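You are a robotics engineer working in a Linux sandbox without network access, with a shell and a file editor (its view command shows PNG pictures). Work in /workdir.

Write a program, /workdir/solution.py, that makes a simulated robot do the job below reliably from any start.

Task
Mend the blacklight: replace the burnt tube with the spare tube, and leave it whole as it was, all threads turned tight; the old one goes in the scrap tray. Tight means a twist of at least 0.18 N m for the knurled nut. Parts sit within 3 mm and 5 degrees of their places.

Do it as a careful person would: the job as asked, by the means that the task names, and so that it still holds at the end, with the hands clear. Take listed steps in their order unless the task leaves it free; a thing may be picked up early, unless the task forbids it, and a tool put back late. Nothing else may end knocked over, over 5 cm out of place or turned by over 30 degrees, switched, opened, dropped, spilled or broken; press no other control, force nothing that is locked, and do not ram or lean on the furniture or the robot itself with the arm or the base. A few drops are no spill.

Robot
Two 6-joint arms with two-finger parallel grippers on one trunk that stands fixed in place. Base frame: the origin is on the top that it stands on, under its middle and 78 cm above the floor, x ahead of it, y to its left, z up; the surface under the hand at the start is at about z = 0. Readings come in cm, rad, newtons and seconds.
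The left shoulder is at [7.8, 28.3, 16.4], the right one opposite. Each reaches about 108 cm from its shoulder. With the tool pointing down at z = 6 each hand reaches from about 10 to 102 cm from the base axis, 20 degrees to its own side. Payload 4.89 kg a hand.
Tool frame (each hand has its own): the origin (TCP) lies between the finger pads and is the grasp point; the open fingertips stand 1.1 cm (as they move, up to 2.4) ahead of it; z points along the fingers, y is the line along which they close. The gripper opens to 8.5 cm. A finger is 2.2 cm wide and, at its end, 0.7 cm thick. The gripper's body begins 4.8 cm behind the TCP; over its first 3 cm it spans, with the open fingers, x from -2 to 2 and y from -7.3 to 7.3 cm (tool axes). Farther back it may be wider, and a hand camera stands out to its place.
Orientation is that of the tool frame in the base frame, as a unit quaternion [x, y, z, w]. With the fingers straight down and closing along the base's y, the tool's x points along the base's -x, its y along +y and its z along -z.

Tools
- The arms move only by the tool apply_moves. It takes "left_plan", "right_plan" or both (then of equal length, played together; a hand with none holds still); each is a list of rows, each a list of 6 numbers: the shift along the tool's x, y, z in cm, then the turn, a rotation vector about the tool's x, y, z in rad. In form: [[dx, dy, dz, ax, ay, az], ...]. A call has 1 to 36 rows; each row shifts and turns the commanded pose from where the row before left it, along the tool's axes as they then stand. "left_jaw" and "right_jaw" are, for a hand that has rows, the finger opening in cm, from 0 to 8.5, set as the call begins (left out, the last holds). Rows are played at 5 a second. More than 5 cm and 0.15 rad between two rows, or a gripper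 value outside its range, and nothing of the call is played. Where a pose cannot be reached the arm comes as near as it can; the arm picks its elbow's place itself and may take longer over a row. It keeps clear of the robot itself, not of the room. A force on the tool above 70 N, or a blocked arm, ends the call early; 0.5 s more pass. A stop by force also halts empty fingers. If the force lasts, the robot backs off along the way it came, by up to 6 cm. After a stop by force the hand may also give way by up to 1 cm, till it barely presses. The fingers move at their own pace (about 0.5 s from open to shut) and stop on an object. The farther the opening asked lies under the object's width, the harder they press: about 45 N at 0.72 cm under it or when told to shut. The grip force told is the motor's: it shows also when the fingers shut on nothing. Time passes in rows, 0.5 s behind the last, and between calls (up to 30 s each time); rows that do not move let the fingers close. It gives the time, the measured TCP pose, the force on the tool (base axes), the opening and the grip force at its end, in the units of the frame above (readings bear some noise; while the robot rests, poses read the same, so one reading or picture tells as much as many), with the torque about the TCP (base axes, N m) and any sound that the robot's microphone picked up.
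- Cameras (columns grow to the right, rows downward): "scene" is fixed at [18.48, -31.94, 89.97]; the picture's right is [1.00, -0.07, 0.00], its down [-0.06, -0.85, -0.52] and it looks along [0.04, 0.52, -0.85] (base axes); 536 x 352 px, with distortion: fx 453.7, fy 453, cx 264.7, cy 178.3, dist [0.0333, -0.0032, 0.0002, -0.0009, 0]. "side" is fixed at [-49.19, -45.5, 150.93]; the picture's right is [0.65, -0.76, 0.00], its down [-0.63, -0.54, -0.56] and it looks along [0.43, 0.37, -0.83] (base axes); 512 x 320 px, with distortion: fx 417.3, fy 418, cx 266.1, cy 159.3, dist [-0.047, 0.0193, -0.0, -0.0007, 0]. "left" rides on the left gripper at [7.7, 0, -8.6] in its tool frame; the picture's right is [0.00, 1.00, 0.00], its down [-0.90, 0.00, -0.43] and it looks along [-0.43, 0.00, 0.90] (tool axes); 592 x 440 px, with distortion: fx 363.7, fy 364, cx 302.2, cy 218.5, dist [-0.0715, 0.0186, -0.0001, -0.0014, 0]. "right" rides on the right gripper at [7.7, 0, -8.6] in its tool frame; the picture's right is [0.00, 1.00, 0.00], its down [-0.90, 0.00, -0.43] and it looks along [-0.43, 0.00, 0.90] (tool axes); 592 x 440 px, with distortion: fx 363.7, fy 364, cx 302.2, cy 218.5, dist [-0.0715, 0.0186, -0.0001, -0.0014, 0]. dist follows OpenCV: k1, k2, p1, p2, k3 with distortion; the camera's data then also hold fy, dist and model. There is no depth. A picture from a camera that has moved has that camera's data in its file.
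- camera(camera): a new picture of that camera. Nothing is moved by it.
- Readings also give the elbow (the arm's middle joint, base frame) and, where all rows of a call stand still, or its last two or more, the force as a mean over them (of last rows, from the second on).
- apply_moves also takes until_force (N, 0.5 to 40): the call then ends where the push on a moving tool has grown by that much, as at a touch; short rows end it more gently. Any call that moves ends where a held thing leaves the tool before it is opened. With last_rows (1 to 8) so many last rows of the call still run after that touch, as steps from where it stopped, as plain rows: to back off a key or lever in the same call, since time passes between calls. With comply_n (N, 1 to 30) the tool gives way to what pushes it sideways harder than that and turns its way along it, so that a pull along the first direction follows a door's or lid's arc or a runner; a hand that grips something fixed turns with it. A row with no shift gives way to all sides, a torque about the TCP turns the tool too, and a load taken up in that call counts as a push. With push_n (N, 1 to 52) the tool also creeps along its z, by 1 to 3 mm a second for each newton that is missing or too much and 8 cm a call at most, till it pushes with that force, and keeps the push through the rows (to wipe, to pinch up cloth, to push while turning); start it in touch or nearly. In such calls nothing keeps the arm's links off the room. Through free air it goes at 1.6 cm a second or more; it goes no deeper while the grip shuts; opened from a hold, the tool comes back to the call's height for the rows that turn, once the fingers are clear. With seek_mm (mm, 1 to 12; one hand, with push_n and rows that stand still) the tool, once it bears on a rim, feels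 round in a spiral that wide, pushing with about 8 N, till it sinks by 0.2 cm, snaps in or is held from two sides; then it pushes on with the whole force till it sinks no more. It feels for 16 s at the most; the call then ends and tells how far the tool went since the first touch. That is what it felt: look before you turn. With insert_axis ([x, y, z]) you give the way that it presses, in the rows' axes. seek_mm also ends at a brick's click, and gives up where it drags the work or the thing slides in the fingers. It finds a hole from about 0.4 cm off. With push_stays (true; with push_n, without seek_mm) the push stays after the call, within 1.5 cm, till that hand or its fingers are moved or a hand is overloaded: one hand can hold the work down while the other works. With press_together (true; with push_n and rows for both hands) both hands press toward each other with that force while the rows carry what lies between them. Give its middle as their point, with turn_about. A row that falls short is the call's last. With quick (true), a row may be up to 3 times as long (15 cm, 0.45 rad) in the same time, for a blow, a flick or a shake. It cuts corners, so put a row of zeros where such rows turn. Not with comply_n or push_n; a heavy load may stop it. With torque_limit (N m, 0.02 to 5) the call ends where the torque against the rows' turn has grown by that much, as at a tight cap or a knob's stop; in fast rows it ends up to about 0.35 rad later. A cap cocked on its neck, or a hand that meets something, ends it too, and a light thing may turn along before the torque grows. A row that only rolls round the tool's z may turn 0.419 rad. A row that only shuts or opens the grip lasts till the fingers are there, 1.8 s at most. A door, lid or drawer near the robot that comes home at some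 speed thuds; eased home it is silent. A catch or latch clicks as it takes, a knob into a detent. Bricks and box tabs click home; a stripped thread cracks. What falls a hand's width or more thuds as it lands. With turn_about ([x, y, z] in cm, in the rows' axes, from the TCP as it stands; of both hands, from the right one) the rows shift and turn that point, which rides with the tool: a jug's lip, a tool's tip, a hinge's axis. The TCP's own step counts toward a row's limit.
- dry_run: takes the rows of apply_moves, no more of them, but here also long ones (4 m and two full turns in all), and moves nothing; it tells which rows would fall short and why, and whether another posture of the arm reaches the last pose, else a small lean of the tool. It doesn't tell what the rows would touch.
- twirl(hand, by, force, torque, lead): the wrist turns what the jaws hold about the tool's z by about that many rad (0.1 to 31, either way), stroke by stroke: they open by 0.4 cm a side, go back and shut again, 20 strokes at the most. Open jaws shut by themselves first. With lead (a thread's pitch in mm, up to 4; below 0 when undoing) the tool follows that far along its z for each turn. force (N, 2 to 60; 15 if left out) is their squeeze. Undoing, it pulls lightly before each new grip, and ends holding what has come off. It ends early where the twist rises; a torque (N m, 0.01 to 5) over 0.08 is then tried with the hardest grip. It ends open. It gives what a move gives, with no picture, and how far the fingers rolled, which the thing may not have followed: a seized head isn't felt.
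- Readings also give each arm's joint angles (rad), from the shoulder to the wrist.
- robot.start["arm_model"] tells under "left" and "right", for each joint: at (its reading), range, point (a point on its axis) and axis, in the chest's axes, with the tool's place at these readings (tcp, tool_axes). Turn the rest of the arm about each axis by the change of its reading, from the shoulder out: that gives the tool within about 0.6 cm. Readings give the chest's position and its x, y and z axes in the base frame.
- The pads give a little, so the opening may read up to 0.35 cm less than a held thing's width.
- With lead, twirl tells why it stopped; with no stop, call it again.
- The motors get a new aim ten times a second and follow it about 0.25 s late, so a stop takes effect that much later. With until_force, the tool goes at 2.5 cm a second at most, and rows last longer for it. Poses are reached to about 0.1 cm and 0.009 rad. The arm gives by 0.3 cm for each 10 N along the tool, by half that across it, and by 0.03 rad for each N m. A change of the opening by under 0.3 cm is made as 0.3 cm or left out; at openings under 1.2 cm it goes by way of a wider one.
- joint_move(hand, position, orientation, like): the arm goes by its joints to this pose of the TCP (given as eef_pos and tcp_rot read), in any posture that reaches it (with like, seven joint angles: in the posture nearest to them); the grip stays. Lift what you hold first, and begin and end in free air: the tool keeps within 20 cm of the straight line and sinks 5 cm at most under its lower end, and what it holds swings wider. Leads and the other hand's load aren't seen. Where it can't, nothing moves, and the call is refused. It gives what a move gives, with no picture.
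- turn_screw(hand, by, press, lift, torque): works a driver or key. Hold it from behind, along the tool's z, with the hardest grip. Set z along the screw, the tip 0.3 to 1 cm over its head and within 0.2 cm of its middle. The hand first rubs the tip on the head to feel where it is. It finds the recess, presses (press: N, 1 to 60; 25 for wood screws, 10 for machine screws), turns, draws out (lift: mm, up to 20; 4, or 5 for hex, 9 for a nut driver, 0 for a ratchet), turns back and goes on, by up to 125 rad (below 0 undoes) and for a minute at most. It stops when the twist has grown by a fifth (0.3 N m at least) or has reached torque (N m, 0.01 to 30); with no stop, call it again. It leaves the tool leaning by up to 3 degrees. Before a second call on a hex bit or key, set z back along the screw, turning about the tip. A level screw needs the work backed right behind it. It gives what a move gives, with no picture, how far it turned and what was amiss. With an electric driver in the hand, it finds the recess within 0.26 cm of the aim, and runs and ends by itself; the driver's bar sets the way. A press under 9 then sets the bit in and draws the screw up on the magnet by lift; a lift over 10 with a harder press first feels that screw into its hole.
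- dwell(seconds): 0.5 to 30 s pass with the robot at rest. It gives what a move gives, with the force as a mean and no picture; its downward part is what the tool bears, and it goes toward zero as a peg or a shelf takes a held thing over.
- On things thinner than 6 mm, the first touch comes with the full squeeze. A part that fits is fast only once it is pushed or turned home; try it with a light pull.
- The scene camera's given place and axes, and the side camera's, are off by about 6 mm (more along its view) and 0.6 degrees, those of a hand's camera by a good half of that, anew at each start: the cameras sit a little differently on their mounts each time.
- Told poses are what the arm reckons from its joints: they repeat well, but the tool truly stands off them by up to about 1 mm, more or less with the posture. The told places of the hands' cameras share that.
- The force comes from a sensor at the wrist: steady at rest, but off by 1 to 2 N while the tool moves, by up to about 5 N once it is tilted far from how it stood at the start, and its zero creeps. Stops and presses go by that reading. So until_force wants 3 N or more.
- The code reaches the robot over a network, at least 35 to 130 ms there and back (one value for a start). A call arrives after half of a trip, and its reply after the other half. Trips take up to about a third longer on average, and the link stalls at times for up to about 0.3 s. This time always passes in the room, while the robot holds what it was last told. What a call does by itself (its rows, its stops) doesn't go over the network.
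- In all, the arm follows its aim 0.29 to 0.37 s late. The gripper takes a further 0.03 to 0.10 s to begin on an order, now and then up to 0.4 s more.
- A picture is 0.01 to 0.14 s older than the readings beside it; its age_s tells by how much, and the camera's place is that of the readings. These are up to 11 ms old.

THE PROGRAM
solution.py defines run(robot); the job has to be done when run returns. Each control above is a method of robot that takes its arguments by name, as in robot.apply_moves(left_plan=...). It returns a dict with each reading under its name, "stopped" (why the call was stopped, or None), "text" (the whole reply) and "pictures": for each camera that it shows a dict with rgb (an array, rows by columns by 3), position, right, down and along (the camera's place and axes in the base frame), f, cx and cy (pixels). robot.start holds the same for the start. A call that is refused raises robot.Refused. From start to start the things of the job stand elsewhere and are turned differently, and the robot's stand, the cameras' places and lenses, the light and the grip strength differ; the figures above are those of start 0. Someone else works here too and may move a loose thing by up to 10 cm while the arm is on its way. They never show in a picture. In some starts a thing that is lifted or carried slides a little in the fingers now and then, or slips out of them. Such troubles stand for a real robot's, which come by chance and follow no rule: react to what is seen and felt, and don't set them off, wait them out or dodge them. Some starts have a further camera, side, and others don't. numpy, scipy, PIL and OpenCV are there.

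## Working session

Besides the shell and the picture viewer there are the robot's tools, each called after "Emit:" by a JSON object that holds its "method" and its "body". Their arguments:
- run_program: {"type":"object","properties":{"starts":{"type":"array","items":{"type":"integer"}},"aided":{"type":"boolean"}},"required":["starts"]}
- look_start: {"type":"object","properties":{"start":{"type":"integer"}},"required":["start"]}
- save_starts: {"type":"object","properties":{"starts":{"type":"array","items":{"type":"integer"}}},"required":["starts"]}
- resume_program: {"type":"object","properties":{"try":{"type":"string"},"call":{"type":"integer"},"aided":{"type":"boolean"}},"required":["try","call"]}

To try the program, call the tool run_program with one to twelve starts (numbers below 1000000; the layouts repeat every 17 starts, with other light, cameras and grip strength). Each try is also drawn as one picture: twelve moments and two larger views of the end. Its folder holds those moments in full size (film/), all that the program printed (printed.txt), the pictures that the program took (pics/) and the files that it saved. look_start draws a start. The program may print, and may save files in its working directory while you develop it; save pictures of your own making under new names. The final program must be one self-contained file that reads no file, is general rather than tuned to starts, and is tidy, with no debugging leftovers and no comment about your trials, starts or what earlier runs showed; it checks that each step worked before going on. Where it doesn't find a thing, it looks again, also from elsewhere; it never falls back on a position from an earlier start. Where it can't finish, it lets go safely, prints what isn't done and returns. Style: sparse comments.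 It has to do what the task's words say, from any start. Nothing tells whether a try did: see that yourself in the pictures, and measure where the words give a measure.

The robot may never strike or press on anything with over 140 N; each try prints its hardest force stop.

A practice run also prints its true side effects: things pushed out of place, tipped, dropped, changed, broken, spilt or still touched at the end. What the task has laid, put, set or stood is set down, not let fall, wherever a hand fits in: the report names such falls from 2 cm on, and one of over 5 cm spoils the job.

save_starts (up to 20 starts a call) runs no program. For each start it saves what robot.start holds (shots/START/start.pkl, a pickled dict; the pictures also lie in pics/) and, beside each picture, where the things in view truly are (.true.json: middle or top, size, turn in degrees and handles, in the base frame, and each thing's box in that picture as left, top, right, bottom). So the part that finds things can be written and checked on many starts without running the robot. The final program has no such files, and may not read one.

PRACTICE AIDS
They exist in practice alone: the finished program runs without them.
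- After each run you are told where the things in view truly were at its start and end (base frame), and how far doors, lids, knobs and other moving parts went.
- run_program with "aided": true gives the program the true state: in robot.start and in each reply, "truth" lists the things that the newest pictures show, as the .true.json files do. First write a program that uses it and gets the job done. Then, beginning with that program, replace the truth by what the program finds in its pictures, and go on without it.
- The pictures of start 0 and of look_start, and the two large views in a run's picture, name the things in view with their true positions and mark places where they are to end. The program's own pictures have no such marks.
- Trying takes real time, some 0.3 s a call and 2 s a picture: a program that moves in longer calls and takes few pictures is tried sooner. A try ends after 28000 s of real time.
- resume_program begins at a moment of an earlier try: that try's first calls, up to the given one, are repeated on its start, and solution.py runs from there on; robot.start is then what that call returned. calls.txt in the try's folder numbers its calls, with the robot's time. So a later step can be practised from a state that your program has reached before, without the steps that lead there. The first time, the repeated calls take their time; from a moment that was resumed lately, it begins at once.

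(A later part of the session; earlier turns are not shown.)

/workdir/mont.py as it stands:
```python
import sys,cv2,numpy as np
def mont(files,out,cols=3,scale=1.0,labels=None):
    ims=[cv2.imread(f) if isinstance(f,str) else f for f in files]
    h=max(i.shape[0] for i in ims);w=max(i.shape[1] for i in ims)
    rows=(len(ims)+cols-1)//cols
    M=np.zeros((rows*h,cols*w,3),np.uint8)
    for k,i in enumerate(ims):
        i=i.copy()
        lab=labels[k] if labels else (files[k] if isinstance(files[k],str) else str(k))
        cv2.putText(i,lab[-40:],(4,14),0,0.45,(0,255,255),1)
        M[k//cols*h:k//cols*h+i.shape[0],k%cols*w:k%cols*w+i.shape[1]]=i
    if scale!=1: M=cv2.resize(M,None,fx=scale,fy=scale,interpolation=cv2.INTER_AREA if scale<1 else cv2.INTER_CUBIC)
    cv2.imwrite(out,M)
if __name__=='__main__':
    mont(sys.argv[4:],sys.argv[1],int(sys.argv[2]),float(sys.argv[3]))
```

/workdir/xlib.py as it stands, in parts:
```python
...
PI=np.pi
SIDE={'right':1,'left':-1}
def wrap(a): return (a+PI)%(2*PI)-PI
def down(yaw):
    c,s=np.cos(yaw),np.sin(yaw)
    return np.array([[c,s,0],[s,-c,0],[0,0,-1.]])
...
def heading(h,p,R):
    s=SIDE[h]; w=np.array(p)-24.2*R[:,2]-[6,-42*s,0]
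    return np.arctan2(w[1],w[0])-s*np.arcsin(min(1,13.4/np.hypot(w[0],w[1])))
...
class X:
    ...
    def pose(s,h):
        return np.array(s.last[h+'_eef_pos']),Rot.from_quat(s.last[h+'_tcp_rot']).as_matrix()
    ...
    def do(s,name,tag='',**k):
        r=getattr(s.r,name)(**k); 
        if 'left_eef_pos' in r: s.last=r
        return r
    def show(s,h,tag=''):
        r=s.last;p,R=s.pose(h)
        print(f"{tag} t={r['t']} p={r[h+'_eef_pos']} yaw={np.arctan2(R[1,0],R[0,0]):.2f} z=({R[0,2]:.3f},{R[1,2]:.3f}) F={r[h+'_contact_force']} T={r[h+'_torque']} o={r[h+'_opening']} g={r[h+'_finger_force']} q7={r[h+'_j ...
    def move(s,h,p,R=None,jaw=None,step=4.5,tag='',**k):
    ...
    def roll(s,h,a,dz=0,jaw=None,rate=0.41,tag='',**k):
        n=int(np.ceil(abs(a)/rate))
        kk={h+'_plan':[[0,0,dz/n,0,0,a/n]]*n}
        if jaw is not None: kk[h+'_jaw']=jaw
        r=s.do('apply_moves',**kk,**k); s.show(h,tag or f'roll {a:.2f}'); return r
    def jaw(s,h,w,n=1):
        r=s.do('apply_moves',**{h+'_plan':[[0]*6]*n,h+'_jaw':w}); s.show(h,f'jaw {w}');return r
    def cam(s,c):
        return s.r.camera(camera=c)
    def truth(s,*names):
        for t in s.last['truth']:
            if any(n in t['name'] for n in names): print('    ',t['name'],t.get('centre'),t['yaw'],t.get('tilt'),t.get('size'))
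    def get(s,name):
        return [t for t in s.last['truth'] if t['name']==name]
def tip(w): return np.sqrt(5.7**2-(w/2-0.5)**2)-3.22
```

```bash
cd /workdir; R=runs/005_start1; ls $R/pics/*.png | xargs -n1 basename | tr '\n' ' '; sed -n '1,200p' $R/printed.txt | grep -v "^ *burnt" | awk 'NR>=31 && NR<=72' | cut -c1-175; grep -h "reach\|refused" $R/printed.txt | cut -c1-200; python3 mont.py v/a.png 3 1 $(ls $R/pics/*_right.png | tail -6)
```

```text
000_left.png 000_right.png 000_scene.png 000_side.png 006_right.png 008_right.png 036_right.png 065_right.png 071_right.png 074_right.png 077_right.png 083_right.png 086_right.png 089_right.png 091_right.png 098_right.png 100_right.png 103_right.png 106_right.png 112_right.png 114_right.png 117_right.png 119_right.png 122_right.png 124_right.png 132_right.png move [ 10. -17.   2.] t=136.0 p=[10.0, -17.03, 3.16] yaw=-1.57 z=(0.001,0.001) F=[-0.1, 0.0, -0.4] T=[-0.01, -0.04, 0.02] o=2.52 g=17.8 q7=-0.719 stopped in row 3 (right hand)
move [ 10. -17.  16.] t=137.3 p=[10.07, -16.94, 16.04] yaw=-1.57 z=(0.004,0.004) F=[0.1, 0.1, -0.3] T=[-0.01, 0.01, 0.0] o=3.57 g=0.2 q7=-0.717 
     knurled nut [9.9, -17.1, 0.8] -45.0 0 [2.6, 2.6, 1.6]
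     knurled nut [9.9, -12.0, 0.8] -45.0 0 [2.6, 2.6, 1.6]
     blacklight housing [13.0, 5.0, 3.9] -90.0 0 [23.6, 9.6, 7.7]
move [13.  8. 20.] t=139.1 p=[12.93, 7.98, 19.89] yaw=-1.57 z=(-0.006,-0.006) F=[0.0, -0.7, 0.2] T=[0.11, -0.04, 0.0] o=5.48 g=0.0 q7=-0.41 
move [13.    7.    8.72] t=140.7 p=[13.14, 7.01, 8.82] yaw=-1.57 z=(-0.006,-0.000) F=[0.1, -0.1, 0.2] T=[0.01, 0.0, 0.03] o=5.48 g=0.1 q7=-0.422 
jaw 4.1000000000000005 t=141.9 p=[13.12, 7.01, 8.84] yaw=-1.57 z=(-0.006,-0.000) F=[0.0, 0.1, 0.4] T=[-0.02, -0.01, 0.02] o=4.41 g=19.4 q7=-0.422 
move [13.    7.   12.72] t=144.2 p=[12.91, 7.04, 12.67] yaw=-1.57 z=(-0.006,-0.000) F=[0.0, 0.4, -1.0] T=[-0.04, -0.03, -0.01] o=4.41 g=19.5 q7=-0.419 
     lamp bezel [12.9, 5.0, 10.5] -90.0 0 [20.4, 4.4, 0.8]
     blacklight housing [13.0, 5.0, 3.9] -90.0 0 [23.6, 9.6, 7.7]
move [22.5   7.   12.72] t=145.5 p=[22.52, 6.99, 12.78] yaw=-1.57 z=(-0.006,-0.000) F=[-0.6, 0.1, -0.9] T=[0.0, -0.11, -0.01] o=4.41 g=19.7 q7=-0.592 
move [22.5   7.    3.22] t=146.7 p=[22.55, 6.98, 3.18] yaw=-1.57 z=(-0.004,0.001) F=[0.2, -0.2, -0.6] T=[0.04, 0.02, 0.01] o=4.41 g=19.6 q7=-0.592 
move [22.5   7.    1.72] t=148.0 p=[22.53, 6.97, 2.51] yaw=-1.57 z=(-0.006,-0.000) F=[-0.4, 0.1, 0.5] T=[0.16, -0.06, 0.04] o=4.41 g=19.7 q7=-0.592 stopped in row 3 (right han
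jaw 5.4 t=149.1 p=[22.52, 6.97, 2.5] yaw=-1.57 z=(-0.006,-0.000) F=[-0.2, -0.1, 0.2] T=[0.02, -0.03, 0.02] o=5.45 g=0.0 q7=-0.592 
move [22.5  8.  20. ] t=150.5 p=[22.37, 8.06, 20.03] yaw=-1.57 z=(-0.004,0.001) F=[0.0, 0.1, -0.4] T=[-0.01, 0.0, -0.01] o=5.45 g=0.2 q7=-0.578 
     lamp bezel [22.5, 5.0, 0.4] -90.0 0 [20.4, 4.4, 0.8]
     blacklight housing [13.0, 5.0, 3.9] -90.0 0 [23.6, 9.6, 7.7]
move [13.  8. 20.] t=151.8 p=[13.08, 8.0, 19.98] yaw=-1.57 z=(0.003,0.000) F=[0.6, 0.0, 0.0] T=[0.01, 0.08, 0.03] o=6.03 g=0.1 q7=-0.41 
move [13.    7.    7.72] t=153.5 p=[12.98, 7.0, 7.72] yaw=-1.57 z=(-0.003,-0.000) F=[0.1, 0.1, 0.1] T=[-0.03, 0.01, 0.04] o=6.03 g=0.1 q7=-0.417 
jaw 4.7 t=154.8 p=[13.02, 6.99, 7.75] yaw=-1.57 z=(-0.001,-0.001) F=[0.2, 0.6, 0.8] T=[0.08, 0.04, 0.03] o=4.99 g=19.4 q7=-0.419 
move [13.    7.   11.72] t=157.1 p=[12.91, 6.94, 11.66] yaw=-1.57 z=(0.001,-0.007) F=[0.4, 0.2, -1.5] T=[-0.02, 0.06, -0.04] o=4.99 g=19.5 q7=-0.414 
     filter pane [12.9, 5.0, 9.8] -90.0 0 [20.4, 5.0, 0.9]
     blacklight housing [13.0, 5.0, 3.9] -90.0 0 [23.6, 9.6, 7.7]
move [22.5   7.   11.72] t=158.4 p=[22.59, 7.06, 11.75] yaw=-1.57 z=(-0.001,-0.007) F=[-0.2, 0.2, -1.2] T=[-0.01, -0.06, 0.0] o=4.99 g=19.3 q7=-0.588 
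move [22.5   7.    3.97] t=159.4 p=[22.44, 7.02, 3.93] yaw=-1.57 z=(0.001,-0.007) F=[-0.1, -0.5, -1.1] T=[0.1, -0.02, 0.04] o=4.99 g=20.0 q7=-0.585 
move [22.5   7.    2.47] t=160.8 p=[22.59, 7.04, 3.1] yaw=-1.57 z=(-0.001,-0.004) F=[0.5, 0.5, 0.8] T=[0.13, 0.01, 0.0] o=4.99 g=19.4 q7=-0.588 stopped in row 3 (right hand): 
jaw 6.0 t=161.8 p=[22.59, 6.94, 3.12] yaw=-1.57 z=(0.000,-0.006) F=[0.1, 0.3, 0.0] T=[-0.06, 0.02, 0.02] o=6.03 g=0.1 q7=-0.588 
move [22.5  8.  20. ] t=163.3 p=[22.41, 7.96, 19.96] yaw=-1.57 z=(0.000,-0.006) F=[0.6, -0.1, 0.0] T=[0.0, 0.07, 0.0] o=6.03 g=0.1 q7=-0.574 
     filter pane [22.5, 5.1, 1.3] -90.0 0 [20.4, 5.0, 0.9]
     blacklight housing [13.0, 5.0, 3.9] -90.0 0 [23.6, 9.6, 7.7]
move [13.  8. 20.] t=164.6 p=[13.0, 8.09, 19.96] yaw=-1.58 z=(0.001,0.004) F=[0.3, -0.1, -0.2] T=[0.03, 0.05, 0.01] o=6.64 g=0.1 q7=-0.398 
move [13.   7.   6.8] t=166.3 p=[13.06, 6.98, 6.8] yaw=-1.58 z=(0.000,0.003) F=[0.6, 0.1, 0.4] T=[0.0, 0.1, 0.03] o=6.64 g=0.1 q7=-0.41 
jaw 5.3 t=167.6 p=[13.05, 6.97, 6.83] yaw=-1.58 z=(0.000,0.003) F=[0.1, 0.1, 0.0] T=[0.04, 0.03, 0.03] o=5.6 g=18.8 q7=-0.41 
move [13.   7.  10.8] t=169.9 p=[12.97, 6.97, 10.79] yaw=-1.58 z=(0.000,0.003) F=[-0.2, 0.3, -1.1] T=[-0.04, -0.03, -0.01] o=5.6 g=19.4 q7=-0.408 
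     tube guard [12.9, 5.0, 9.0] -90.0 0 [20.4, 5.6, 0.8]
     blacklight housing [13.0, 5.0, 3.9] -90.0 0 [23.6, 9.6, 7.7]
move [22.5  7.  10.8] t=171.2 p=[22.52, 7.1, 10.78] yaw=-1.58 z=(-0.001,0.004) F=[-0.3, -0.1, -0.4] T=[0.0, -0.05, 0.03] o=5.6 g=19.2 q7=-0.579 
move [22.5  7.   4.7] t=172.2 p=[22.45, 6.94, 4.69] yaw=-1.58 z=(0.000,0.003) F=[-0.4, 0.0, 0.1] T=[0.01, -0.06, 0.02] o=5.6 g=18.9 q7=-0.579 
move [22.5  7.   3.2] t=173.5 p=[22.57, 7.06, 3.92] yaw=-1.58 z=(0.000,0.003) F=[-0.1, 0.2, 1.1] T=[0.08, -0.03, 0.03] o=5.6 g=18.1 q7=-0.581 stopped in row 3 (right hand): th
jaw 6.6 t=174.6 p=[22.57, 7.06, 3.91] yaw=-1.58 z=(0.000,0.003) F=[0.1, 0.1, 0.1] T=[-0.02, 0.01, 0.02] o=6.61 g=0.1 q7=-0.579 
move [22.5  8.  20. ] t=176.1 p=[22.4, 7.93, 20.0] yaw=-1.58 z=(0.000,0.003) F=[0.2, -0.2, -0.2] T=[0.02, 0.02, 0.0] o=6.64 g=0.0 q7=-0.567 
every row is in reach
refused row 2 steps farther than a row can; nothing moved
move [13. 14. 16.] t=73.7 p=[12.81, 12.84, 15.97] yaw=-3.07 z=(-0.004,-0.004) F=[0.0, 0.1, -0.1] T=[-0.02, 0.0, 0.01] o=3.57 g=0.0 q7=1.129 right hand out of reach, approached as far as the arm can: r
every row is in reach
```

View /workdir/v/a.png

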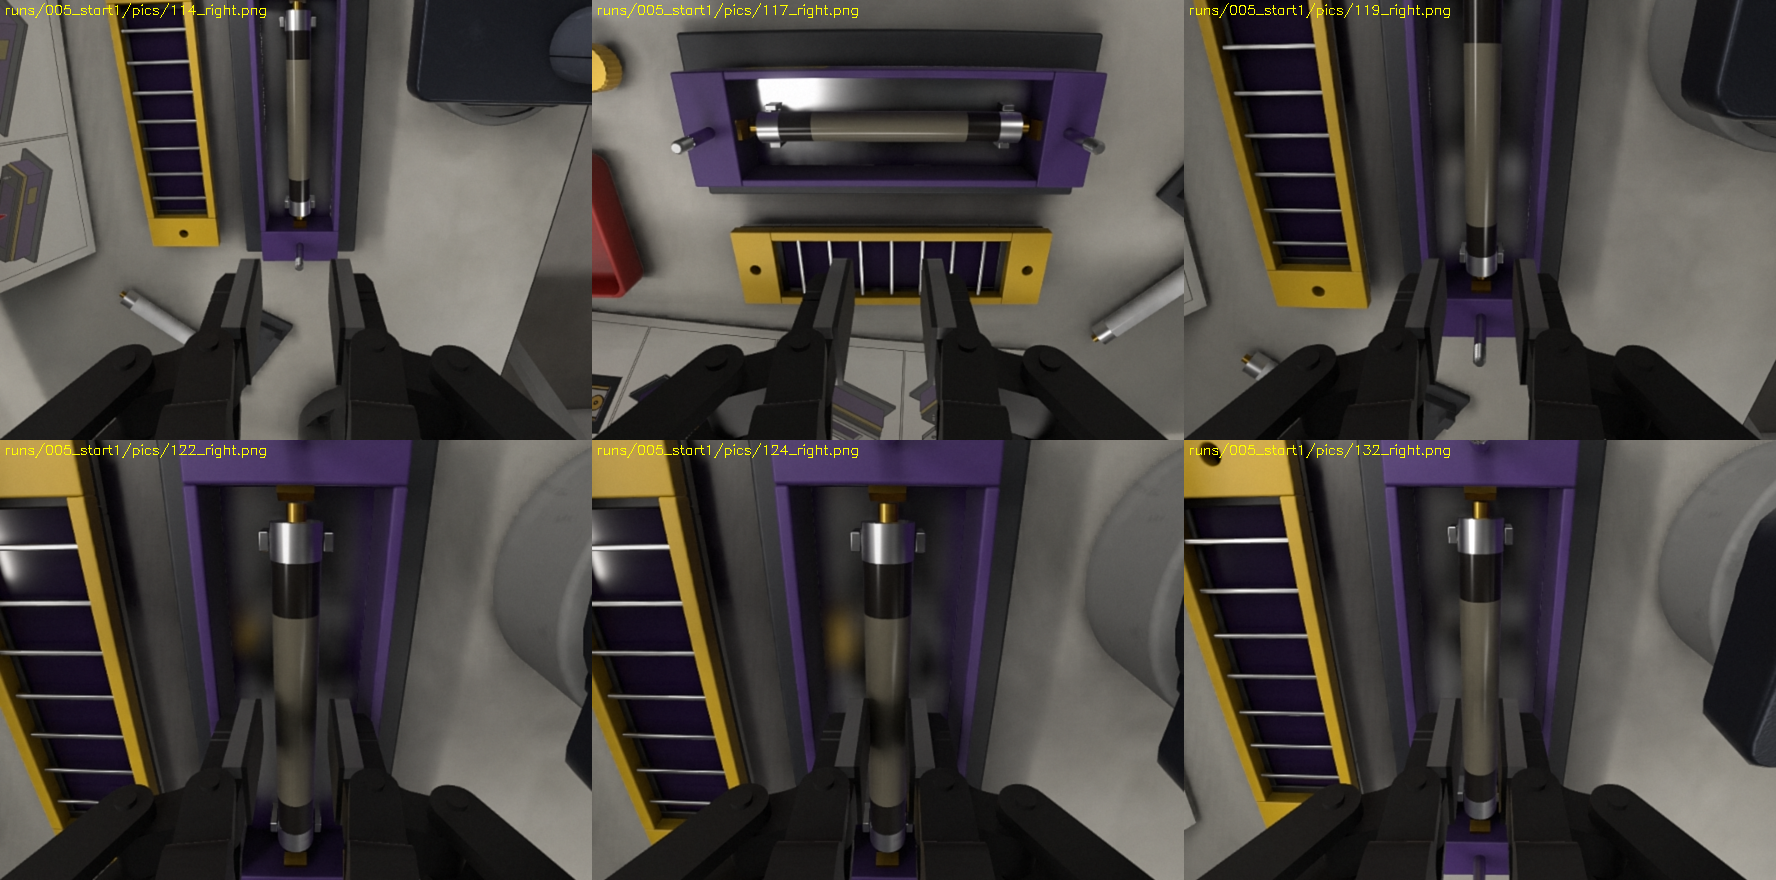

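```bash
cd /workdir; tail -14 runs/005_start1/calls.txt | tr '\n' ';'; sed -i "s/{brief(r)}\")/{brief(r)[:70]}\")/" xlib.py; cat > m1.py <<'E'
def run(robot):
    x=X(robot)
    h='right'
    c=[13,5,3.2]
    x.move(h,[13,5,6.3],down(-PI/2),step=1)
    x.jaw(h,1.9)
    x.move(h,[13,5,4.8],down(-PI/2),step=0.3,until_force=5); x.cam(h)
    x.jaw(h,1.3); x.cam(h)
    x.truth('burnt','housing')
    for i in range(8):
        p,R=x.pose(h)
        x.move(h,p+[0,0,0.25],step=0.3); x.truth('burnt','housing')
        if x.get('blacklight housing') and x.get('blacklight housing')[0]['centre'][2]>4.2: break
    x.cam(h)
E
cat xlib.py m1.py > solution.py
```

```text
95 183.6 s apply_moves;96 183.6 s camera;97 184.9 s apply_moves;98 186.8 s apply_moves;99 186.8 s camera;100 187.9 s apply_moves;101 187.9 s camera;102 188.8 s apply_moves;103 189.7 s apply_moves;104 190.5 s apply_moves;105 191.4 s apply_moves;106 192.2 s apply_moves;107 193.1 s apply_moves;108 193.1 s camera;
```

Emit:
{"method": "resume_program", "body": {"try": "005_start1", "call": 98, "aided": true}}

```text
start 1: the program ran to its end; ended at 194 s after 15 calls; force stops 0; side effects: sw burnt is still touched; picture: runs/006_start1/film.png
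truly, at the start (base frame, cm): tube guard middle [13.0, 5.0, 5.0], turned -90.0 degrees; filter pane middle [13.0, 5.0, 5.8], turned -90.0 degrees; lamp bezel middle [13.0, 5.0, 6.7], turned -90.0 degrees; spare tube middle [24.8, 26.2, 1.2], turned -41.0 degrees; knurled nut middle [13.0, 14.0, 7.9], turned -90.0 degrees; knurled nut middle [13.0, -4.0, 7.9], turned -90.0 degrees; scrap top [20.0, -24.0, 0.4], turned -90.0 degrees; leaflet middle [39.1, -4.9, 13.3], turned -96.0 degrees
truly, at the end (base frame, cm): tube guard middle [22.5, 5.0, 2.1], turned -90.0 degrees; filter pane middle [22.5, 4.9, 1.3], turned -90.0 degrees; lamp bezel middle [22.4, 4.8, 0.4], turned -90.0 degrees; spare tube middle [24.8, 26.2, 1.2], turned -41.0 degrees; knurled nut middle [9.7, -16.7, 0.8], turned -45.0 degrees; knurled nut middle [9.9, -12.0, 0.8], turned -44.0 degrees; burnt tube middle [13.0, 5.0, 5.2], turned -90.0 degrees; scrap top [20.0, -24.0, 0.4], turned -90.0 degrees; blacklight housing middle [13.0, 5.0, 3.9], turned -90.0 degrees; tube cradle middle [19.3, 29.9, 1.1], turned -122.0 degrees; leaflet middle [39.1, -4.9, 13.3], turned -96.0 degrees; scrap tray middle [20.0, -24.0, 1.3], turned -90.0 degrees
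 F=[0.1, 0.1, 0.1] T=[-0.02, 0.02, 0.03] o=1.91 g=0.0 q7=-0.435 
jaw 1.3 t=187.2 p=[13.06, 5.0, 4.77] yaw=-1.57 z=(0.004,-0.001) F=[0.2, 0.1, 0.0] T=[-0.02, -0.01, 0.02] o=1.57 g=19.3 q7=-0.435 
     burnt tube [13.0, 5.0, 3.2] -90.0 0 [14.6, 1.6, 1.6]
     blacklight housing [13.0, 5.0, 3.9] -90.0 0 [23.6, 9.6, 7.7]
move [13.06  5.    5.02] t=188.2 p=[13.03, 4.99, 4.99] yaw=-1.57 z=(0.003,-0.003) F=[0.0, 0.5, -0.2] T=[-0.08, 0.0, 0.01] o=1.57 g=19.8 q7=-0.435 heard: pop
     burnt tube [13.0, 5.0, 3.4] -90.0 0 [14.6, 1.6, 1.6]
     blacklight housing [13.0, 5.0, 3.9] -90.0 0 [23.6, 9.6, 7.7]
move [13.03  4.99  5.24] t=189.0 p=[13.06, 5.0, 5.27] yaw=-1.57 z=(0.004,-0.001) F=[0.1, 0.3, -0.7] T=[-0.04, 0.02, 0.0] o=1.57 g=20.3 q7=-0.435 
     burnt tube [13.0, 5.0, 3.7] -90.0 0 [14.6, 1.6, 1.6]
     blacklight housing [13.0, 5.0, 3.9] -90.0 0 [23.6, 9.6, 7.7]
move [13.06  5.    5.52] t=189.9 p=[13.06, 5.01, 5.53] yaw=-1.57 z=(0.004,-0.001) F=[0.1, 0.3, -0.7] T=[-0.05, 0.01, 0.0] o=1.57 g=19.7 q7=-0.435 
     burnt tube [13.0, 5.0, 4.0] -90.0 0 [14.6, 1.6, 1.6]
     blacklight housing [13.0, 5.0, 3.9] -90.0 0 [23.6, 9.6, 7.7]
move [13.06  5.01  5.78] t=190.7 p=[13.05, 4.99, 5.75] yaw=-1.57 z=(0.003,-0.003) F=[0.1, 0.3, -0.8] T=[-0.05, 0.01, 0.0] o=1.57 g=19.7 q7=-0.435 
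     burnt tube [13.0, 5.0, 4.2] -90.0 0 [14.6, 1.6, 1.6]
     blacklight housing [13.0, 5.0, 3.9] -90.0 0 [23.6, 9.6, 7.7]
move [13.05  4.99  6.  ] t=191.6 p=[13.04, 5.0, 6.03] yaw=-1.57 z=(0.003,-0.003) F=[-0.1, 0.1, -0.3] T=[-0.02, -0.02, 0.0] o=1.57 g=19.6 q7=-0.435 
     burnt tube [13.0, 5.0, 4.5] -90.0 0 [14.6, 1.6, 1.6]
     blacklight housing [13.0, 5.0, 3.9] -90.0 0 [23.6, 9.6, 7.7]
move [13.04  5.    6.28] t=192.4 p=[13.04, 4.99, 6.24] yaw=-1.57 z=(0.003,-0.003) F=[0.1, -0.2, -0.6] T=[0.03, 0.01, 0.0] o=1.57 g=19.7 q7=-0.435 
     burnt tube [13.0, 5.0, 4.7] -90.0 0 [14.6, 1.6, 1.6]
     blacklight housing [13.0, 5.0, 3.9] -90.0 0 [23.6, 9.6, 7.7]
move [13.04  4.99  6.49] t=193.3 p=[13.06, 4.98, 6.57] yaw=-1.57 z=(0.004,-0.001) F=[-0.2, 0.3, -0.7] T=[-0.04, -0.03, -0.01] o=1.57 g=19.5 q7=-0.435 
     burnt tube [13.0, 5.0, 5.0] -90.0 0 [14.6, 1.6, 1.6]
     blacklight housing [13.0, 5.0, 3.9] -90.0 0 [23.6, 9.6, 7.7]
move [13.06  4.98  6.82] t=194.2 p=[13.03, 4.99, 6.73] yaw=-1.57 z=(0.004,-0.001) F=[0.0, -0.1, -0.6] T=[0.0, 0.01, 0.0] o=1.57 g=18.9 q7=-0.435 
     burnt tube [13.0, 5.0, 5.2] -90.0 0 [14.6, 1.6, 1.6]
     blacklight housing [13.0, 5.0, 3.9] -90.0 0 [23.6, 9.6, 7.7]
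```

```bash
cd /workdir; cat > m1.py <<'E'
def run(robot):
    x=X(robot)
    h='right'
    L=[13,5]
    D=down(-PI/2)
    x.move(h,[13,5,6.3],D,step=1)
    x.jaw(h,1.9)
    x.move(h,[13,5,5.1],D,step=0.3,until_force=5)
    x.jaw(h,1.3)
    x.move(h,[13,5,5.6],D,step=0.05,until_force=4)
    x.move(h,[13,5,12],D,step=2); x.cam(h)
    x.move(h,[21,-22,12],D)
    x.move(h,[21,-22,2.4],D,step=1,until_force=4)
    x.move(h,[21,-22,2.9+0.1],D,step=1,jaw=2.6)
    x.move(h,[21,-22,14],D); x.cam(h)
    x.truth('burnt')
    t=x.get('spare tube')[0]; c=np.array(t['centre']); Y=down(np.radians(t['yaw']))
    x.move(h,[c[0],c[1],14],Y,jaw=4); x.cam(h)
    x.move(h,[c[0],c[1],c[2]+1.9],Y,step=2)
    x.jaw(h,1.3); x.cam(h)
    x.move(h,[c[0],c[1],12],Y);x.truth('spare')
    x.move(h,[13,5,12],D); x.cam(h); x.truth('spare')
    e=np.array(x.get('spare tube')[0]['centre'])-x.pose(h)[0]
    x.move(h,np.array([13,5,5.2])-e,D,step=2); x.cam(h); x.truth('spare')
    for z in (4.6,4.2,3.9,3.7,3.5,3.3,3.2,3.1,3.0):
        r=x.move(h,np.array([13,5,z])-e,D,step=0.3); x.truth('spare')
        if r[h+'_contact_force'][2]>25: break
    x.cam(h)
    x.jaw(h,1.9)
    x.move(h,[13,5,14],D,step=2); x.cam(h); x.truth('spare','housing')
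    for name,w,zb in (('tube guard',5.6,4.6),('filter pane',5.0,5.4),('lamp bezel',4.4,6.3)):
        t=x.get(name)[0];c=np.array(t['centre']);z0=t['foot_top_z'][0]
        x.move(h,[c[0],c[1]+2,14],D,jaw=w+1.0); x.cam(h)
        x.move(h,[c[0],c[1]+2,z0+0.2+tip(w)],D,step=3)
        x.jaw(h,w-0.3)
        x.move(h,[c[0],c[1]+2,8.5+tip(w)],D)
        x.move(h,[13,7,8.3+tip(w)],D); x.cam(h); x.truth(name)
        e=np.array(x.get(name)[0]['centre'])-x.pose(h)[0]
        x.move(h,np.array([13,5,8.4])-e,D); x.cam(h)
        x.move(h,np.array([13,5,zb+0.2])-e,D,step=0.5,until_force=4); x.truth(name,'housing')
        x.jaw(h,w+1.0)
        x.move(h,[13,7,14],D); x.cam(h)
    def stroke(a,dz,jaw,**k):
        n=int(np.ceil(abs(a)/0.418))
        return x.do('apply_moves',right_plan=[[0]*6]+[[0,0,dz/n,0,0,a/n]]*n,right_jaw=jaw,**k)
    c=max([t['centre'] for t in x.get('knurled nut')],key=lambda c:c[1])
    x.move(h,[c[0],c[1],14],D,jaw=4); x.cam(h)
    x.move(h,[c[0],c[1],2.7],D,step=3)
    x.jaw(h,2.35)
    x.move(h,[c[0],c[1],11],D)
    x.move(h,[13,-4,10.6],D); x.cam(h)
    q=x.last[h+'_joint angles'][6]
    x.roll(h,-2.9-q)
    x.move(h,[13,-4,10.6]); x.cam(h); x.truth('nut')
    x.move(h,[13,-4,9.6],step=0.2,until_force=4); x.cam(h); x.truth('nut')
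E
cat xlib.py m1.py > solution.py
```

```text
(no output)
```

Emit:
{"method": "resume_program", "body": {"try": "005_start1", "call": 98, "aided": true}}

```text
start 1: the program crashed; ended at 202 s after 13 calls; force stops 0; side effects: none; picture: runs/007_start1/film.png
truly, at the start (base frame, cm): tube guard middle [13.0, 5.0, 5.0], turned -90.0 degrees; filter pane middle [13.0, 5.0, 5.8], turned -90.0 degrees; lamp bezel middle [13.0, 5.0, 6.7], turned -90.0 degrees; spare tube middle [24.8, 26.2, 1.2], turned -41.0 degrees; knurled nut middle [13.0, 14.0, 7.9], turned -90.0 degrees; knurled nut middle [13.0, -4.0, 7.9], turned -90.0 degrees; scrap top [20.0, -24.0, 0.4], turned -90.0 degrees; leaflet middle [39.1, -4.9, 13.3], turned -96.0 degrees
truly, at the end (base frame, cm): tube guard middle [22.5, 5.0, 2.1], turned -90.0 degrees; filter pane middle [22.5, 4.9, 1.3], turned -90.0 degrees; spare tube middle [24.8, 26.2, 1.2], turned -41.0 degrees; knurled nut middle [9.7, -16.7, 0.8], turned -45.0 degrees; knurled nut middle [9.9, -12.0, 0.8], turned -44.0 degrees; burnt tube middle [21.0, -22.0, 1.2], turned -91.0 degrees; scrap top [20.0, -24.0, 0.4], turned -90.0 degrees; tube cradle middle [19.3, 29.9, 1.1], turned -122.0 degrees; blacklight housing middle [13.0, 5.0, 3.9], turned -90.0 degrees; leaflet middle [39.1, -4.9, 13.3], turned -96.0 degrees
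move [13.   5.   6.3] t=183.0 p=[13.02, 5.03, 6.19] yaw=-1.57 z=(-0.004,0.007) F=[0.1, 0.4, -0.2] T=[-0.08, -0.01, 0.01] o=2.41 g=0.2 q7=-0.44 
jaw 1.9 t=184.1 p=[12.99, 5.01, 6.32] yaw=-1.57 z=(-0.004,0.007) F=[0.0, 0.3, -0.5] T=[-0.04, 0.0, 0.0] o=1.91 g=0.1 q7=-0.44 
move [13.   5.   5.1] t=185.7 p=[13.03, 5.03, 5.05] yaw=-1.57 z=(0.004,-0.001) F=[0.0, 0.4, 0.2] T=[-0.07, -0.01, 0.02] o=1.91 g=0.0 q7=-0.435 
jaw 1.3 t=187.0 p=[13.05, 5.04, 5.06] yaw=-1.57 z=(0.004,-0.001) F=[0.2, 0.5, 0.2] T=[-0.07, -0.01, 0.01] o=1.57 g=19.9 q7=-0.433 
move [13.   5.   5.6] t=188.6 p=[13.05, 5.04, 5.05] yaw=-1.57 z=(0.004,-0.001) F=[0.0, 0.6, 0.0] T=[-0.08, -0.01, 0.04] o=1.57 g=19.5 q7=-0.433 heard: pop | stopped in row 5 (right hand): the force on the tool chan
move [13  5 12] t=190.0 p=[12.95, 4.98, 12.07] yaw=-1.57 z=(-0.004,-0.001) F=[0.2, 0.0, -0.6] T=[-0.01, 0.01, 0.01] o=1.57 g=20.1 q7=-0.436 
move [ 21 -22  12] t=192.1 p=[20.91, -21.94, 11.91] yaw=-1.57 z=(-0.004,-0.001) F=[-0.3, 0.4, -0.5] T=[-0.07, -0.05, 0.0] o=1.57 g=19.6 q7=-1.206 
move [ 21.  -22.    2.4] t=196.4 p=[21.09, -22.05, 3.0] yaw=-1.58 z=(0.004,-0.004) F=[0.0, 0.5, 0.8] T=[-0.13, 0.01, 0.03] o=1.57 g=20.3 q7=-1.201 right hand out of reach, approached as far as the arm can: row 10 (row
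move [ 21. -22.   3.] t=197.9 p=[21.0, -22.06, 3.0] yaw=-1.57 z=(0.003,0.006) F=[0.0, 0.2, -0.1] T=[-0.03, -0.02, 0.02] o=2.55 g=0.2 q7=-1.218 
move [ 21 -22  14] t=199.1 p=[20.97, -21.99, 13.98] yaw=-1.57 z=(-0.006,-0.000) F=[-0.3, 0.5, -0.6] T=[-0.05, -0.05, 0.0] o=2.55 g=0.1 q7=-1.211 
     burnt tube [21.0, -22.0, 1.2] -91.0 0 [14.6, 1.6, 1.6]
move [24.8 26.2 14. ] t=202.1 p=[24.64, 22.12, 13.99] yaw=-0.80 z=(-0.002,0.001) F=[0.1, -0.3, 0.1] T=[0.05, -0.01, 0.0] o=3.97 g=0.0 q7=-1.262 right hand out of reach, approached as far as the arm can: row 11 (row
short
```

```bash
cd /workdir; R=runs/007_start1; sed 's/ T=\[[^]]*\]//; s/ q7=[-0-9.]*//; s/ z=([^)]*)//; s/ \[[0-9., ]*\]$//' $R/printed.txt | head -52 | cut -c1-160
```

```text
move [13.   5.   6.3] t=183.0 p=[13.02, 5.03, 6.19] yaw=-1.57 F=[0.1, 0.4, -0.2] o=2.41 g=0.2 
jaw 1.9 t=184.1 p=[12.99, 5.01, 6.32] yaw=-1.57 F=[0.0, 0.3, -0.5] o=1.91 g=0.1 
move [13.   5.   5.1] t=185.7 p=[13.03, 5.03, 5.05] yaw=-1.57 F=[0.0, 0.4, 0.2] o=1.91 g=0.0 
jaw 1.3 t=187.0 p=[13.05, 5.04, 5.06] yaw=-1.57 F=[0.2, 0.5, 0.2] o=1.57 g=19.9 
move [13.   5.   5.6] t=188.6 p=[13.05, 5.04, 5.05] yaw=-1.57 F=[0.0, 0.6, 0.0] o=1.57 g=19.5 heard: pop | stopped in row 5 (right hand): the force on the tool 
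move [13  5 12] t=190.0 p=[12.95, 4.98, 12.07] yaw=-1.57 F=[0.2, 0.0, -0.6] o=1.57 g=20.1 
move [ 21 -22  12] t=192.1 p=[20.91, -21.94, 11.91] yaw=-1.57 F=[-0.3, 0.4, -0.5] o=1.57 g=19.6 
move [ 21.  -22.    2.4] t=196.4 p=[21.09, -22.05, 3.0] yaw=-1.58 F=[0.0, 0.5, 0.8] o=1.57 g=20.3 right hand out of reach, approached as far as the arm can: row
move [ 21. -22.   3.] t=197.9 p=[21.0, -22.06, 3.0] yaw=-1.57 F=[0.0, 0.2, -0.1] o=2.55 g=0.2 
move [ 21 -22  14] t=199.1 p=[20.97, -21.99, 13.98] yaw=-1.57 F=[-0.3, 0.5, -0.6] o=2.55 g=0.1 
     burnt tube [21.0, -22.0, 1.2] -91.0 0
move [24.8 26.2 14. ] t=202.1 p=[24.64, 22.12, 13.99] yaw=-0.80 F=[0.1, -0.3, 0.1] o=3.97 g=0.0 right hand out of reach, approached as far as the arm can: row 1
short
```

```bash
cd /workdir; cat >> xlib.py <<'E'
def polar(h,q1,radial,z,q7):
    s=SIDE[h];f=s*q1
    e=np.array([np.cos(f),np.sin(f),0]);n=s*np.array([-np.sin(f),np.cos(f),0])
    return np.array([6,-42*s,z])+radial*e+13.4*n, down(PI+f-s*q7)
def topolar(h,p,R):
    s=SIDE[h];f=heading(h,p,R)
    return np.array([s*f,(p-[6,-42*s,0])@[np.cos(f),np.sin(f),0],p[2],s*wrap(PI+f-np.arctan2(R[1,0],R[0,0]))])
def swing(x,h,goal):
    p,R=x.pose(h);a=topolar(h,p,R);a[0]=x.last[h+'_joint angles'][0];b=np.array(goal,float)
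    for n in range(1,200):
        P=[(p,R)]+[polar(h,*(a+(b-a)*i/n)) for i in range(1,n+1)]
        rows=[[*map(float,R0.T@(p1-p0)),*map(float,Rot.from_matrix(R0.T@R1).as_rotvec())] for (p0,R0),(p1,R1) in zip(P,P[1:])]
        A=np.array(rows)
        if np.linalg.norm(A[:,:3],axis=1).max()<4.8 and np.linalg.norm(A[:,3:],axis=1).max()<0.145: break
    while rows:
        x.do('apply_moves',**{h+'_plan':rows[:36]});rows=rows[36:]
    x.show(h,'swing')
def park(x,h):
    a=topolar(h,*x.pose(h))
    swing(x,h,[a[0],22,60,a[3]])
    swing(x,h,[2.36,22,60,np.clip(a[3]+2.36-a[0],-2,2.5)])
E
python3 - <<'E'
s=open('m1.py').read()
s=s.replace("    D=down(-PI/2)\n","    D=down(-PI/2)\n    park(x,'left'); x.cam('side')\n").replace("[21,-22,","[22,-22,")
open('m1.py','w').write(s)
E
cat xlib.py m1.py > solution.py
```

```text
(no output)
```

Emit:
{"method": "resume_program", "body": {"try": "005_start1", "call": 98, "aided": true}}

```text
start 1: the program ran to its end; ended at 276 s after 89 calls; force stops 0; side effects: sw nut1 is still touched; picture: runs/008_start1/film.png
truly, at the start (base frame, cm): tube guard middle [13.0, 5.0, 5.0], turned -90.0 degrees; filter pane middle [13.0, 5.0, 5.8], turned -90.0 degrees; lamp bezel middle [13.0, 5.0, 6.7], turned -90.0 degrees; spare tube middle [24.8, 26.2, 1.2], turned -41.0 degrees; knurled nut middle [13.0, 14.0, 7.9], turned -90.0 degrees; knurled nut middle [13.0, -4.0, 7.9], turned -90.0 degrees; scrap top [20.0, -24.0, 0.4], turned -90.0 degrees; leaflet middle [39.1, -4.9, 13.3], turned -96.0 degrees
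truly, at the end (base frame, cm): tube guard middle [12.9, 4.8, 5.0], turned -91.0 degrees; filter pane middle [12.9, 4.8, 5.9], turned -91.0 degrees; lamp bezel middle [12.9, 4.8, 6.7], turned -91.0 degrees; spare tube middle [12.9, 4.9, 3.2], turned -91.0 degrees; knurled nut middle [9.7, -16.7, 0.8], turned -45.0 degrees; knurled nut middle [12.8, -4.1, 8.4], turned 90.0 degrees; burnt tube middle [21.8, -21.9, 1.2], turned -91.0 degrees; scrap top [20.1, -24.0, 0.4], turned -90.0 degrees; blacklight housing middle [12.9, 4.9, 3.9], turned -91.0 degrees; scrap tray middle [20.1, -24.0, 1.3], turned -90.0 degrees; leaflet middle [39.1, -4.9, 13.3], turned -96.0 degrees; tube cradle middle [19.3, 29.9, 1.1], turned -122.0 degrees
=(-0.003,0.000) F=[-0.2, 0.4, -1.8] T=[0.01, -0.03, -0.01] o=4.41 g=19.3 q7=-0.586 
move [13.    7.   10.52] t=259.6 p=[13.02, 7.01, 10.46] yaw=-1.57 z=(0.000,0.003) F=[0.7, 0.4, -1.1] T=[0.05, 0.08, 0.01] o=4.41 g=19.6 q7=-0.415 
     lamp bezel [12.9, -1.8, 8.4] -90.0 0 [20.4, 4.4, 0.8]
move [13.12 13.81 10.46] t=260.7 p=[13.04, 13.81, 10.46] yaw=-1.56 z=(0.000,-0.003) F=[0.3, 0.1, -1.1] T=[0.08, 0.01, 0.03] o=4.41 g=19.6 q7=-0.374 
move [13.12 13.81  8.56] t=262.5 p=[13.13, 13.83, 8.73] yaw=-1.57 z=(-0.000,-0.003) F=[0.5, 0.1, 0.4] T=[0.04, 0.1, 0.05] o=4.41 g=19.7 q7=-0.367 stopped in row 4 (right hand): the force on the tool changed by as muc
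     lamp bezel [13.0, 5.0, 6.8] -90.0 0 [20.4, 4.4, 0.8]
     blacklight housing [13.0, 5.0, 3.9] -90.0 0 [23.6, 9.6, 7.7]
jaw 5.4 t=263.7 p=[13.13, 13.83, 8.73] yaw=-1.57 z=(-0.000,-0.003) F=[0.5, 0.2, 0.5] T=[0.0, 0.09, 0.06] o=5.37 g=0.1 q7=-0.367 
move [13  7 14] t=264.8 p=[13.01, 6.94, 14.01] yaw=-1.57 z=(0.000,0.003) F=[0.4, 0.6, 0.0] T=[-0.08, 0.06, 0.01] o=5.37 g=0.0 q7=-0.417 
move [  9.9 -12.   14. ] t=266.5 p=[9.9, -11.91, 14.01] yaw=-1.57 z=(0.000,0.006) F=[0.6, 0.7, -0.1] T=[-0.12, 0.11, 0.02] o=3.97 g=0.0 q7=-0.588 
move [  9.9 -12.    2.7] t=268.0 p=[9.99, -12.18, 2.68] yaw=-1.57 z=(0.003,-0.008) F=[0.4, 0.3, -0.1] T=[-0.04, 0.04, 0.04] o=3.97 g=0.0 q7=-0.593 
jaw 2.35 t=269.3 p=[9.97, -12.19, 2.74] yaw=-1.57 z=(0.004,-0.007) F=[0.8, 0.4, 0.0] T=[-0.05, 0.11, 0.03] o=2.52 g=18.7 q7=-0.595 
move [  9.9 -12.   11. ] t=270.3 p=[9.92, -11.94, 10.97] yaw=-1.57 z=(0.000,-0.003) F=[0.6, 0.2, -0.9] T=[-0.02, 0.08, 0.01] o=2.52 g=19.3 q7=-0.586 
move [13.  -4.  10.6] t=271.5 p=[12.97, -4.03, 10.57] yaw=-1.57 z=(-0.001,0.004) F=[0.4, -0.2, -0.5] T=[0.02, 0.04, 0.01] o=2.52 g=19.1 q7=-0.538 
roll -2.36 t=273.4 p=[12.99, -3.99, 10.65] yaw=0.79 z=(-0.003,0.003) F=[0.5, 0.0, -1.0] T=[-0.01, 0.05, 0.01] o=2.52 g=19.1 q7=-2.899 
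move [13.  -4.  10.6] t=274.3 p=[13.02, -3.99, 10.54] yaw=0.79 z=(-0.004,0.000) F=[0.3, 0.2, -1.0] T=[-0.04, 0.03, 0.03] o=2.52 g=19.1 q7=-2.896 
     knurled nut [9.7, -16.7, 0.8] -45.0 0 [2.6, 2.6, 1.6]
     knurled nut [12.8, -4.1, 8.6] 90.0 1 [2.6, 2.6, 1.6]
move [13.  -4.   9.6] t=275.5 p=[13.04, -3.91, 10.42] yaw=0.79 z=(0.003,0.014) F=[0.3, 4.1, -0.3] T=[-0.02, 0.01, 0.02] o=2.52 g=19.5 q7=-2.896 stopped in row 3 (right hand): the force on the tool changed by as muc
     knurled nut [9.7, -16.7, 0.8] -45.0 0 [2.6, 2.6, 1.6]
     knurled nut [12.8, -4.1, 8.4] 91.0 0 [2.6, 2.6, 1.6]
```

```bash
cd /workdir; cat > lg <<'E'
#!/bin/bash
sed 's/ T=\[[^]]*\]//; s/ q7=[-0-9.]*//; s/ z=([^)]*)//; s/ \[[0-9., ]*\]$//; s/^move \[[^]]*\]/mv/; s/ yaw=[-0-9.]*//' "$@" | cut -c1-130
E
chmod +x lg; ./lg runs/008_start1/printed.txt | sed -n '1,2p;13,50p'
```

```text
swing t=183.8 p=[26.64, 57.39, 60.02] F=[0.3, 0.4, 0.3] o=8.53 g=0.0 
swing t=188.5 p=[-19.05, 36.17, 60.1] F=[0.5, 0.0, 0.2] o=8.53 g=0.0 
     burnt tube [21.8, -21.9, 1.2] -91.0 18
mv t=209.5 p=[24.93, 26.19, 13.94] F=[0.2, -0.3, -0.3] o=3.97 g=0.1 
mv t=211.4 p=[24.84, 26.24, 3.1] F=[0.2, -0.1, -0.2] o=3.97 g=0.0 
jaw 1.3 t=213.1 p=[24.83, 26.24, 3.11] F=[0.4, -0.1, -0.1] o=1.57 g=19.3 
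mv t=214.3 p=[24.79, 26.17, 12.03] F=[0.3, 0.4, -0.7] o=1.57 g=19.7 
     spare tube [24.8, 26.1, 10.1] -41.0 3
mv t=216.4 p=[12.89, 5.04, 11.99] F=[0.5, 0.4, -0.7] o=1.57 g=19.5 
     spare tube [12.9, 5.0, 10.1] -90.0 3
mv t=217.7 p=[12.92, 5.09, 7.11] F=[0.1, 0.6, 0.2] o=1.57 g=20.2 
     spare tube [12.9, 5.0, 5.2] -90.0 3
mv t=219.0 p=[13.05, 5.01, 6.52] F=[0.1, 0.6, 0.0] o=1.57 g=19.5 
     spare tube [13.0, 5.0, 4.6] -90.0 3
mv t=220.0 p=[12.93, 5.02, 6.06] F=[0.4, 0.3, 0.1] o=1.57 g=20.0 
     spare tube [12.9, 5.0, 4.1] -90.0 3
mv t=220.9 p=[13.03, 5.11, 5.85] F=[0.2, 0.3, 0.2] o=1.57 g=19.6 
     spare tube [13.0, 5.1, 3.9] -90.0 3
mv t=221.8 p=[12.94, 5.04, 5.55] F=[1.1, 0.5, -0.2] o=1.57 g=19.7 
     spare tube [12.9, 5.0, 3.6] -90.0 3
mv t=222.6 p=[13.05, 5.05, 5.45] F=[0.3, 0.5, 0.8] o=1.57 g=19.9 
     spare tube [13.0, 5.0, 3.5] -90.0 3
mv t=223.5 p=[12.98, 5.06, 5.31] F=[1.3, 0.7, 4.4] o=1.57 g=20.1 
     spare tube [13.0, 5.0, 3.4] -90.0 2
mv t=224.3 p=[13.04, 5.07, 5.12] F=[0.4, 0.2, 6.8] o=1.57 g=19.7 heard: snap
     spare tube [13.0, 5.0, 3.2] -90.0 0
mv t=225.2 p=[13.04, 5.05, 5.11] F=[2.7, 2.3, 8.0] o=1.57 g=19.5 
     spare tube [13.0, 5.0, 3.2] -90.0 0
mv t=226.0 p=[13.03, 5.06, 5.11] F=[4.7, 0.2, 12.4] o=1.57 g=20.2 
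     spare tube [13.0, 5.0, 3.2] -90.0 0
jaw 1.9 t=228.0 p=[13.05, 5.05, 5.14] F=[-0.2, 0.3, -0.2] o=1.88 g=0.1 
mv t=229.6 p=[12.86, 4.92, 13.38] F=[0.5, 0.4, -0.8] o=1.88 g=0.2 
     spare tube [13.0, 5.0, 3.2] -90.0 0
     blacklight housing [13.0, 5.0, 3.9] -90.0 0
mv t=230.9 p=[22.53, 7.0, 14.06] F=[0.1, 0.5, -0.1] o=6.61 g=0.0 
mv t=232.5 p=[22.5, 7.08, 3.86] F=[-0.1, 0.5, 0.1] o=6.61 g=0.1 
jaw 5.3 t=233.7 p=[22.5, 7.08, 3.88] F=[0.2, 0.5, 0.1] o=5.6 g=19.0 
mv t=234.8 p=[22.48, 6.9, 10.51] F=[0.0, 0.5, -0.7] o=5.6 g=18.5 
mv t=236.0 p=[12.96, 7.05, 10.2] F=[0.7, 0.3, -0.6] o=5.6 g=19.0 
     tube guard [12.9, 4.9, 8.4] -90.0 0
```

```bash
cd /workdir; ./lg runs/008_start1/printed.txt | sed -n '51,76p'; R=runs/008_start1;  ls $R/pics/*.png | xargs -n1 basename | tr '\n' ' ';  python3 mont.py v/a.png 4 0.8 $(ls $R/pics/*_right.png | tail -24 | sed -n '4,7p;9,20p')
```

```text
mv t=236.9 p=[13.08, 7.13, 10.27] F=[0.8, 0.4, -0.5] o=5.6 g=19.0 
mv t=239.5 p=[13.11, 7.18, 6.77] F=[-0.7, -1.1, 2.1] o=5.6 g=19.0 stopped in row 8 (right hand): the force on the tool changed by 
     tube guard [13.1, 5.0, 5.0] -90.0 0
     blacklight housing [13.0, 5.0, 3.9] -90.0 0
jaw 6.6 t=240.5 p=[13.11, 7.18, 6.76] F=[0.1, 0.3, 0.2] o=6.61 g=0.0 
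mv t=241.6 p=[13.01, 7.02, 14.07] F=[-0.2, 0.3, -0.4] o=6.61 g=0.1 
mv t=242.9 p=[22.41, 6.87, 13.93] F=[-0.2, 0.3, 0.1] o=6.0 g=0.0 
mv t=244.5 p=[22.45, 6.94, 3.12] F=[0.3, 0.2, 0.5] o=6.0 g=0.0 
jaw 4.7 t=245.8 p=[22.45, 6.93, 3.12] F=[0.5, 0.3, 0.5] o=4.99 g=19.7 
mv t=246.8 p=[22.41, 6.88, 10.67] F=[0.5, 0.1, -1.4] o=4.99 g=18.9 
mv t=248.1 p=[12.98, 7.03, 10.35] F=[0.5, 0.4, -1.2] o=4.99 g=19.1 
     filter pane [12.9, 5.0, 8.5] -90.0 1
mv t=249.0 p=[13.04, 7.03, 10.34] F=[0.5, 0.2, -0.9] o=4.99 g=19.9 
mv t=251.1 p=[13.11, 7.04, 7.75] F=[0.1, 0.5, 0.3] o=4.99 g=19.2 stopped in row 6 (right hand): the force on the tool changed by a
     filter pane [13.1, 5.0, 5.9] -90.0 0
     blacklight housing [13.0, 5.0, 3.9] -90.0 0
jaw 6.0 t=252.2 p=[13.11, 7.04, 7.75] F=[0.5, 0.5, 0.5] o=6.03 g=0.0 
mv t=253.2 p=[12.97, 7.03, 14.04] F=[0.3, 0.1, -0.6] o=6.03 g=0.1 
mv t=254.5 p=[22.5, 6.83, 13.93] F=[0.2, 0.1, 0.2] o=5.45 g=0.1 
mv t=256.0 p=[22.36, 6.8, 2.42] F=[0.2, 0.3, 0.1] o=5.45 g=0.0 
jaw 4.1000000000000005 t=257.3 p=[22.35, 6.8, 2.42] F=[0.1, 0.1, 0.1] o=4.41 g=19.1 
mv t=258.3 p=[22.4, 6.76, 10.72] F=[-0.2, 0.4, -1.8] o=4.41 g=19.3 
mv t=259.6 p=[13.02, 7.01, 10.46] F=[0.7, 0.4, -1.1] o=4.41 g=19.6 
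     lamp bezel [12.9, -1.8, 8.4] -90.0 0
mv t=260.7 p=[13.04, 13.81, 10.46] F=[0.3, 0.1, -1.1] o=4.41 g=19.6 
mv t=262.5 p=[13.13, 13.83, 8.73] F=[0.5, 0.1, 0.4] o=4.41 g=19.7 stopped in row 4 (right hand): the force on the tool changed by 
125_side.png 133_right.png 139_right.png 141_right.png 144_right.png 148_right.png 150_right.png 160_right.png 164_right.png 166_right.png 171_right.png 173_right.png 178_right.png 180_right.png 185_right.png 187_right.png 192_right.png 194_right.png 199_right.png 201_right.png 205_right.png 207_right.png 213_right.png 216_right.png 218_right.png 
```

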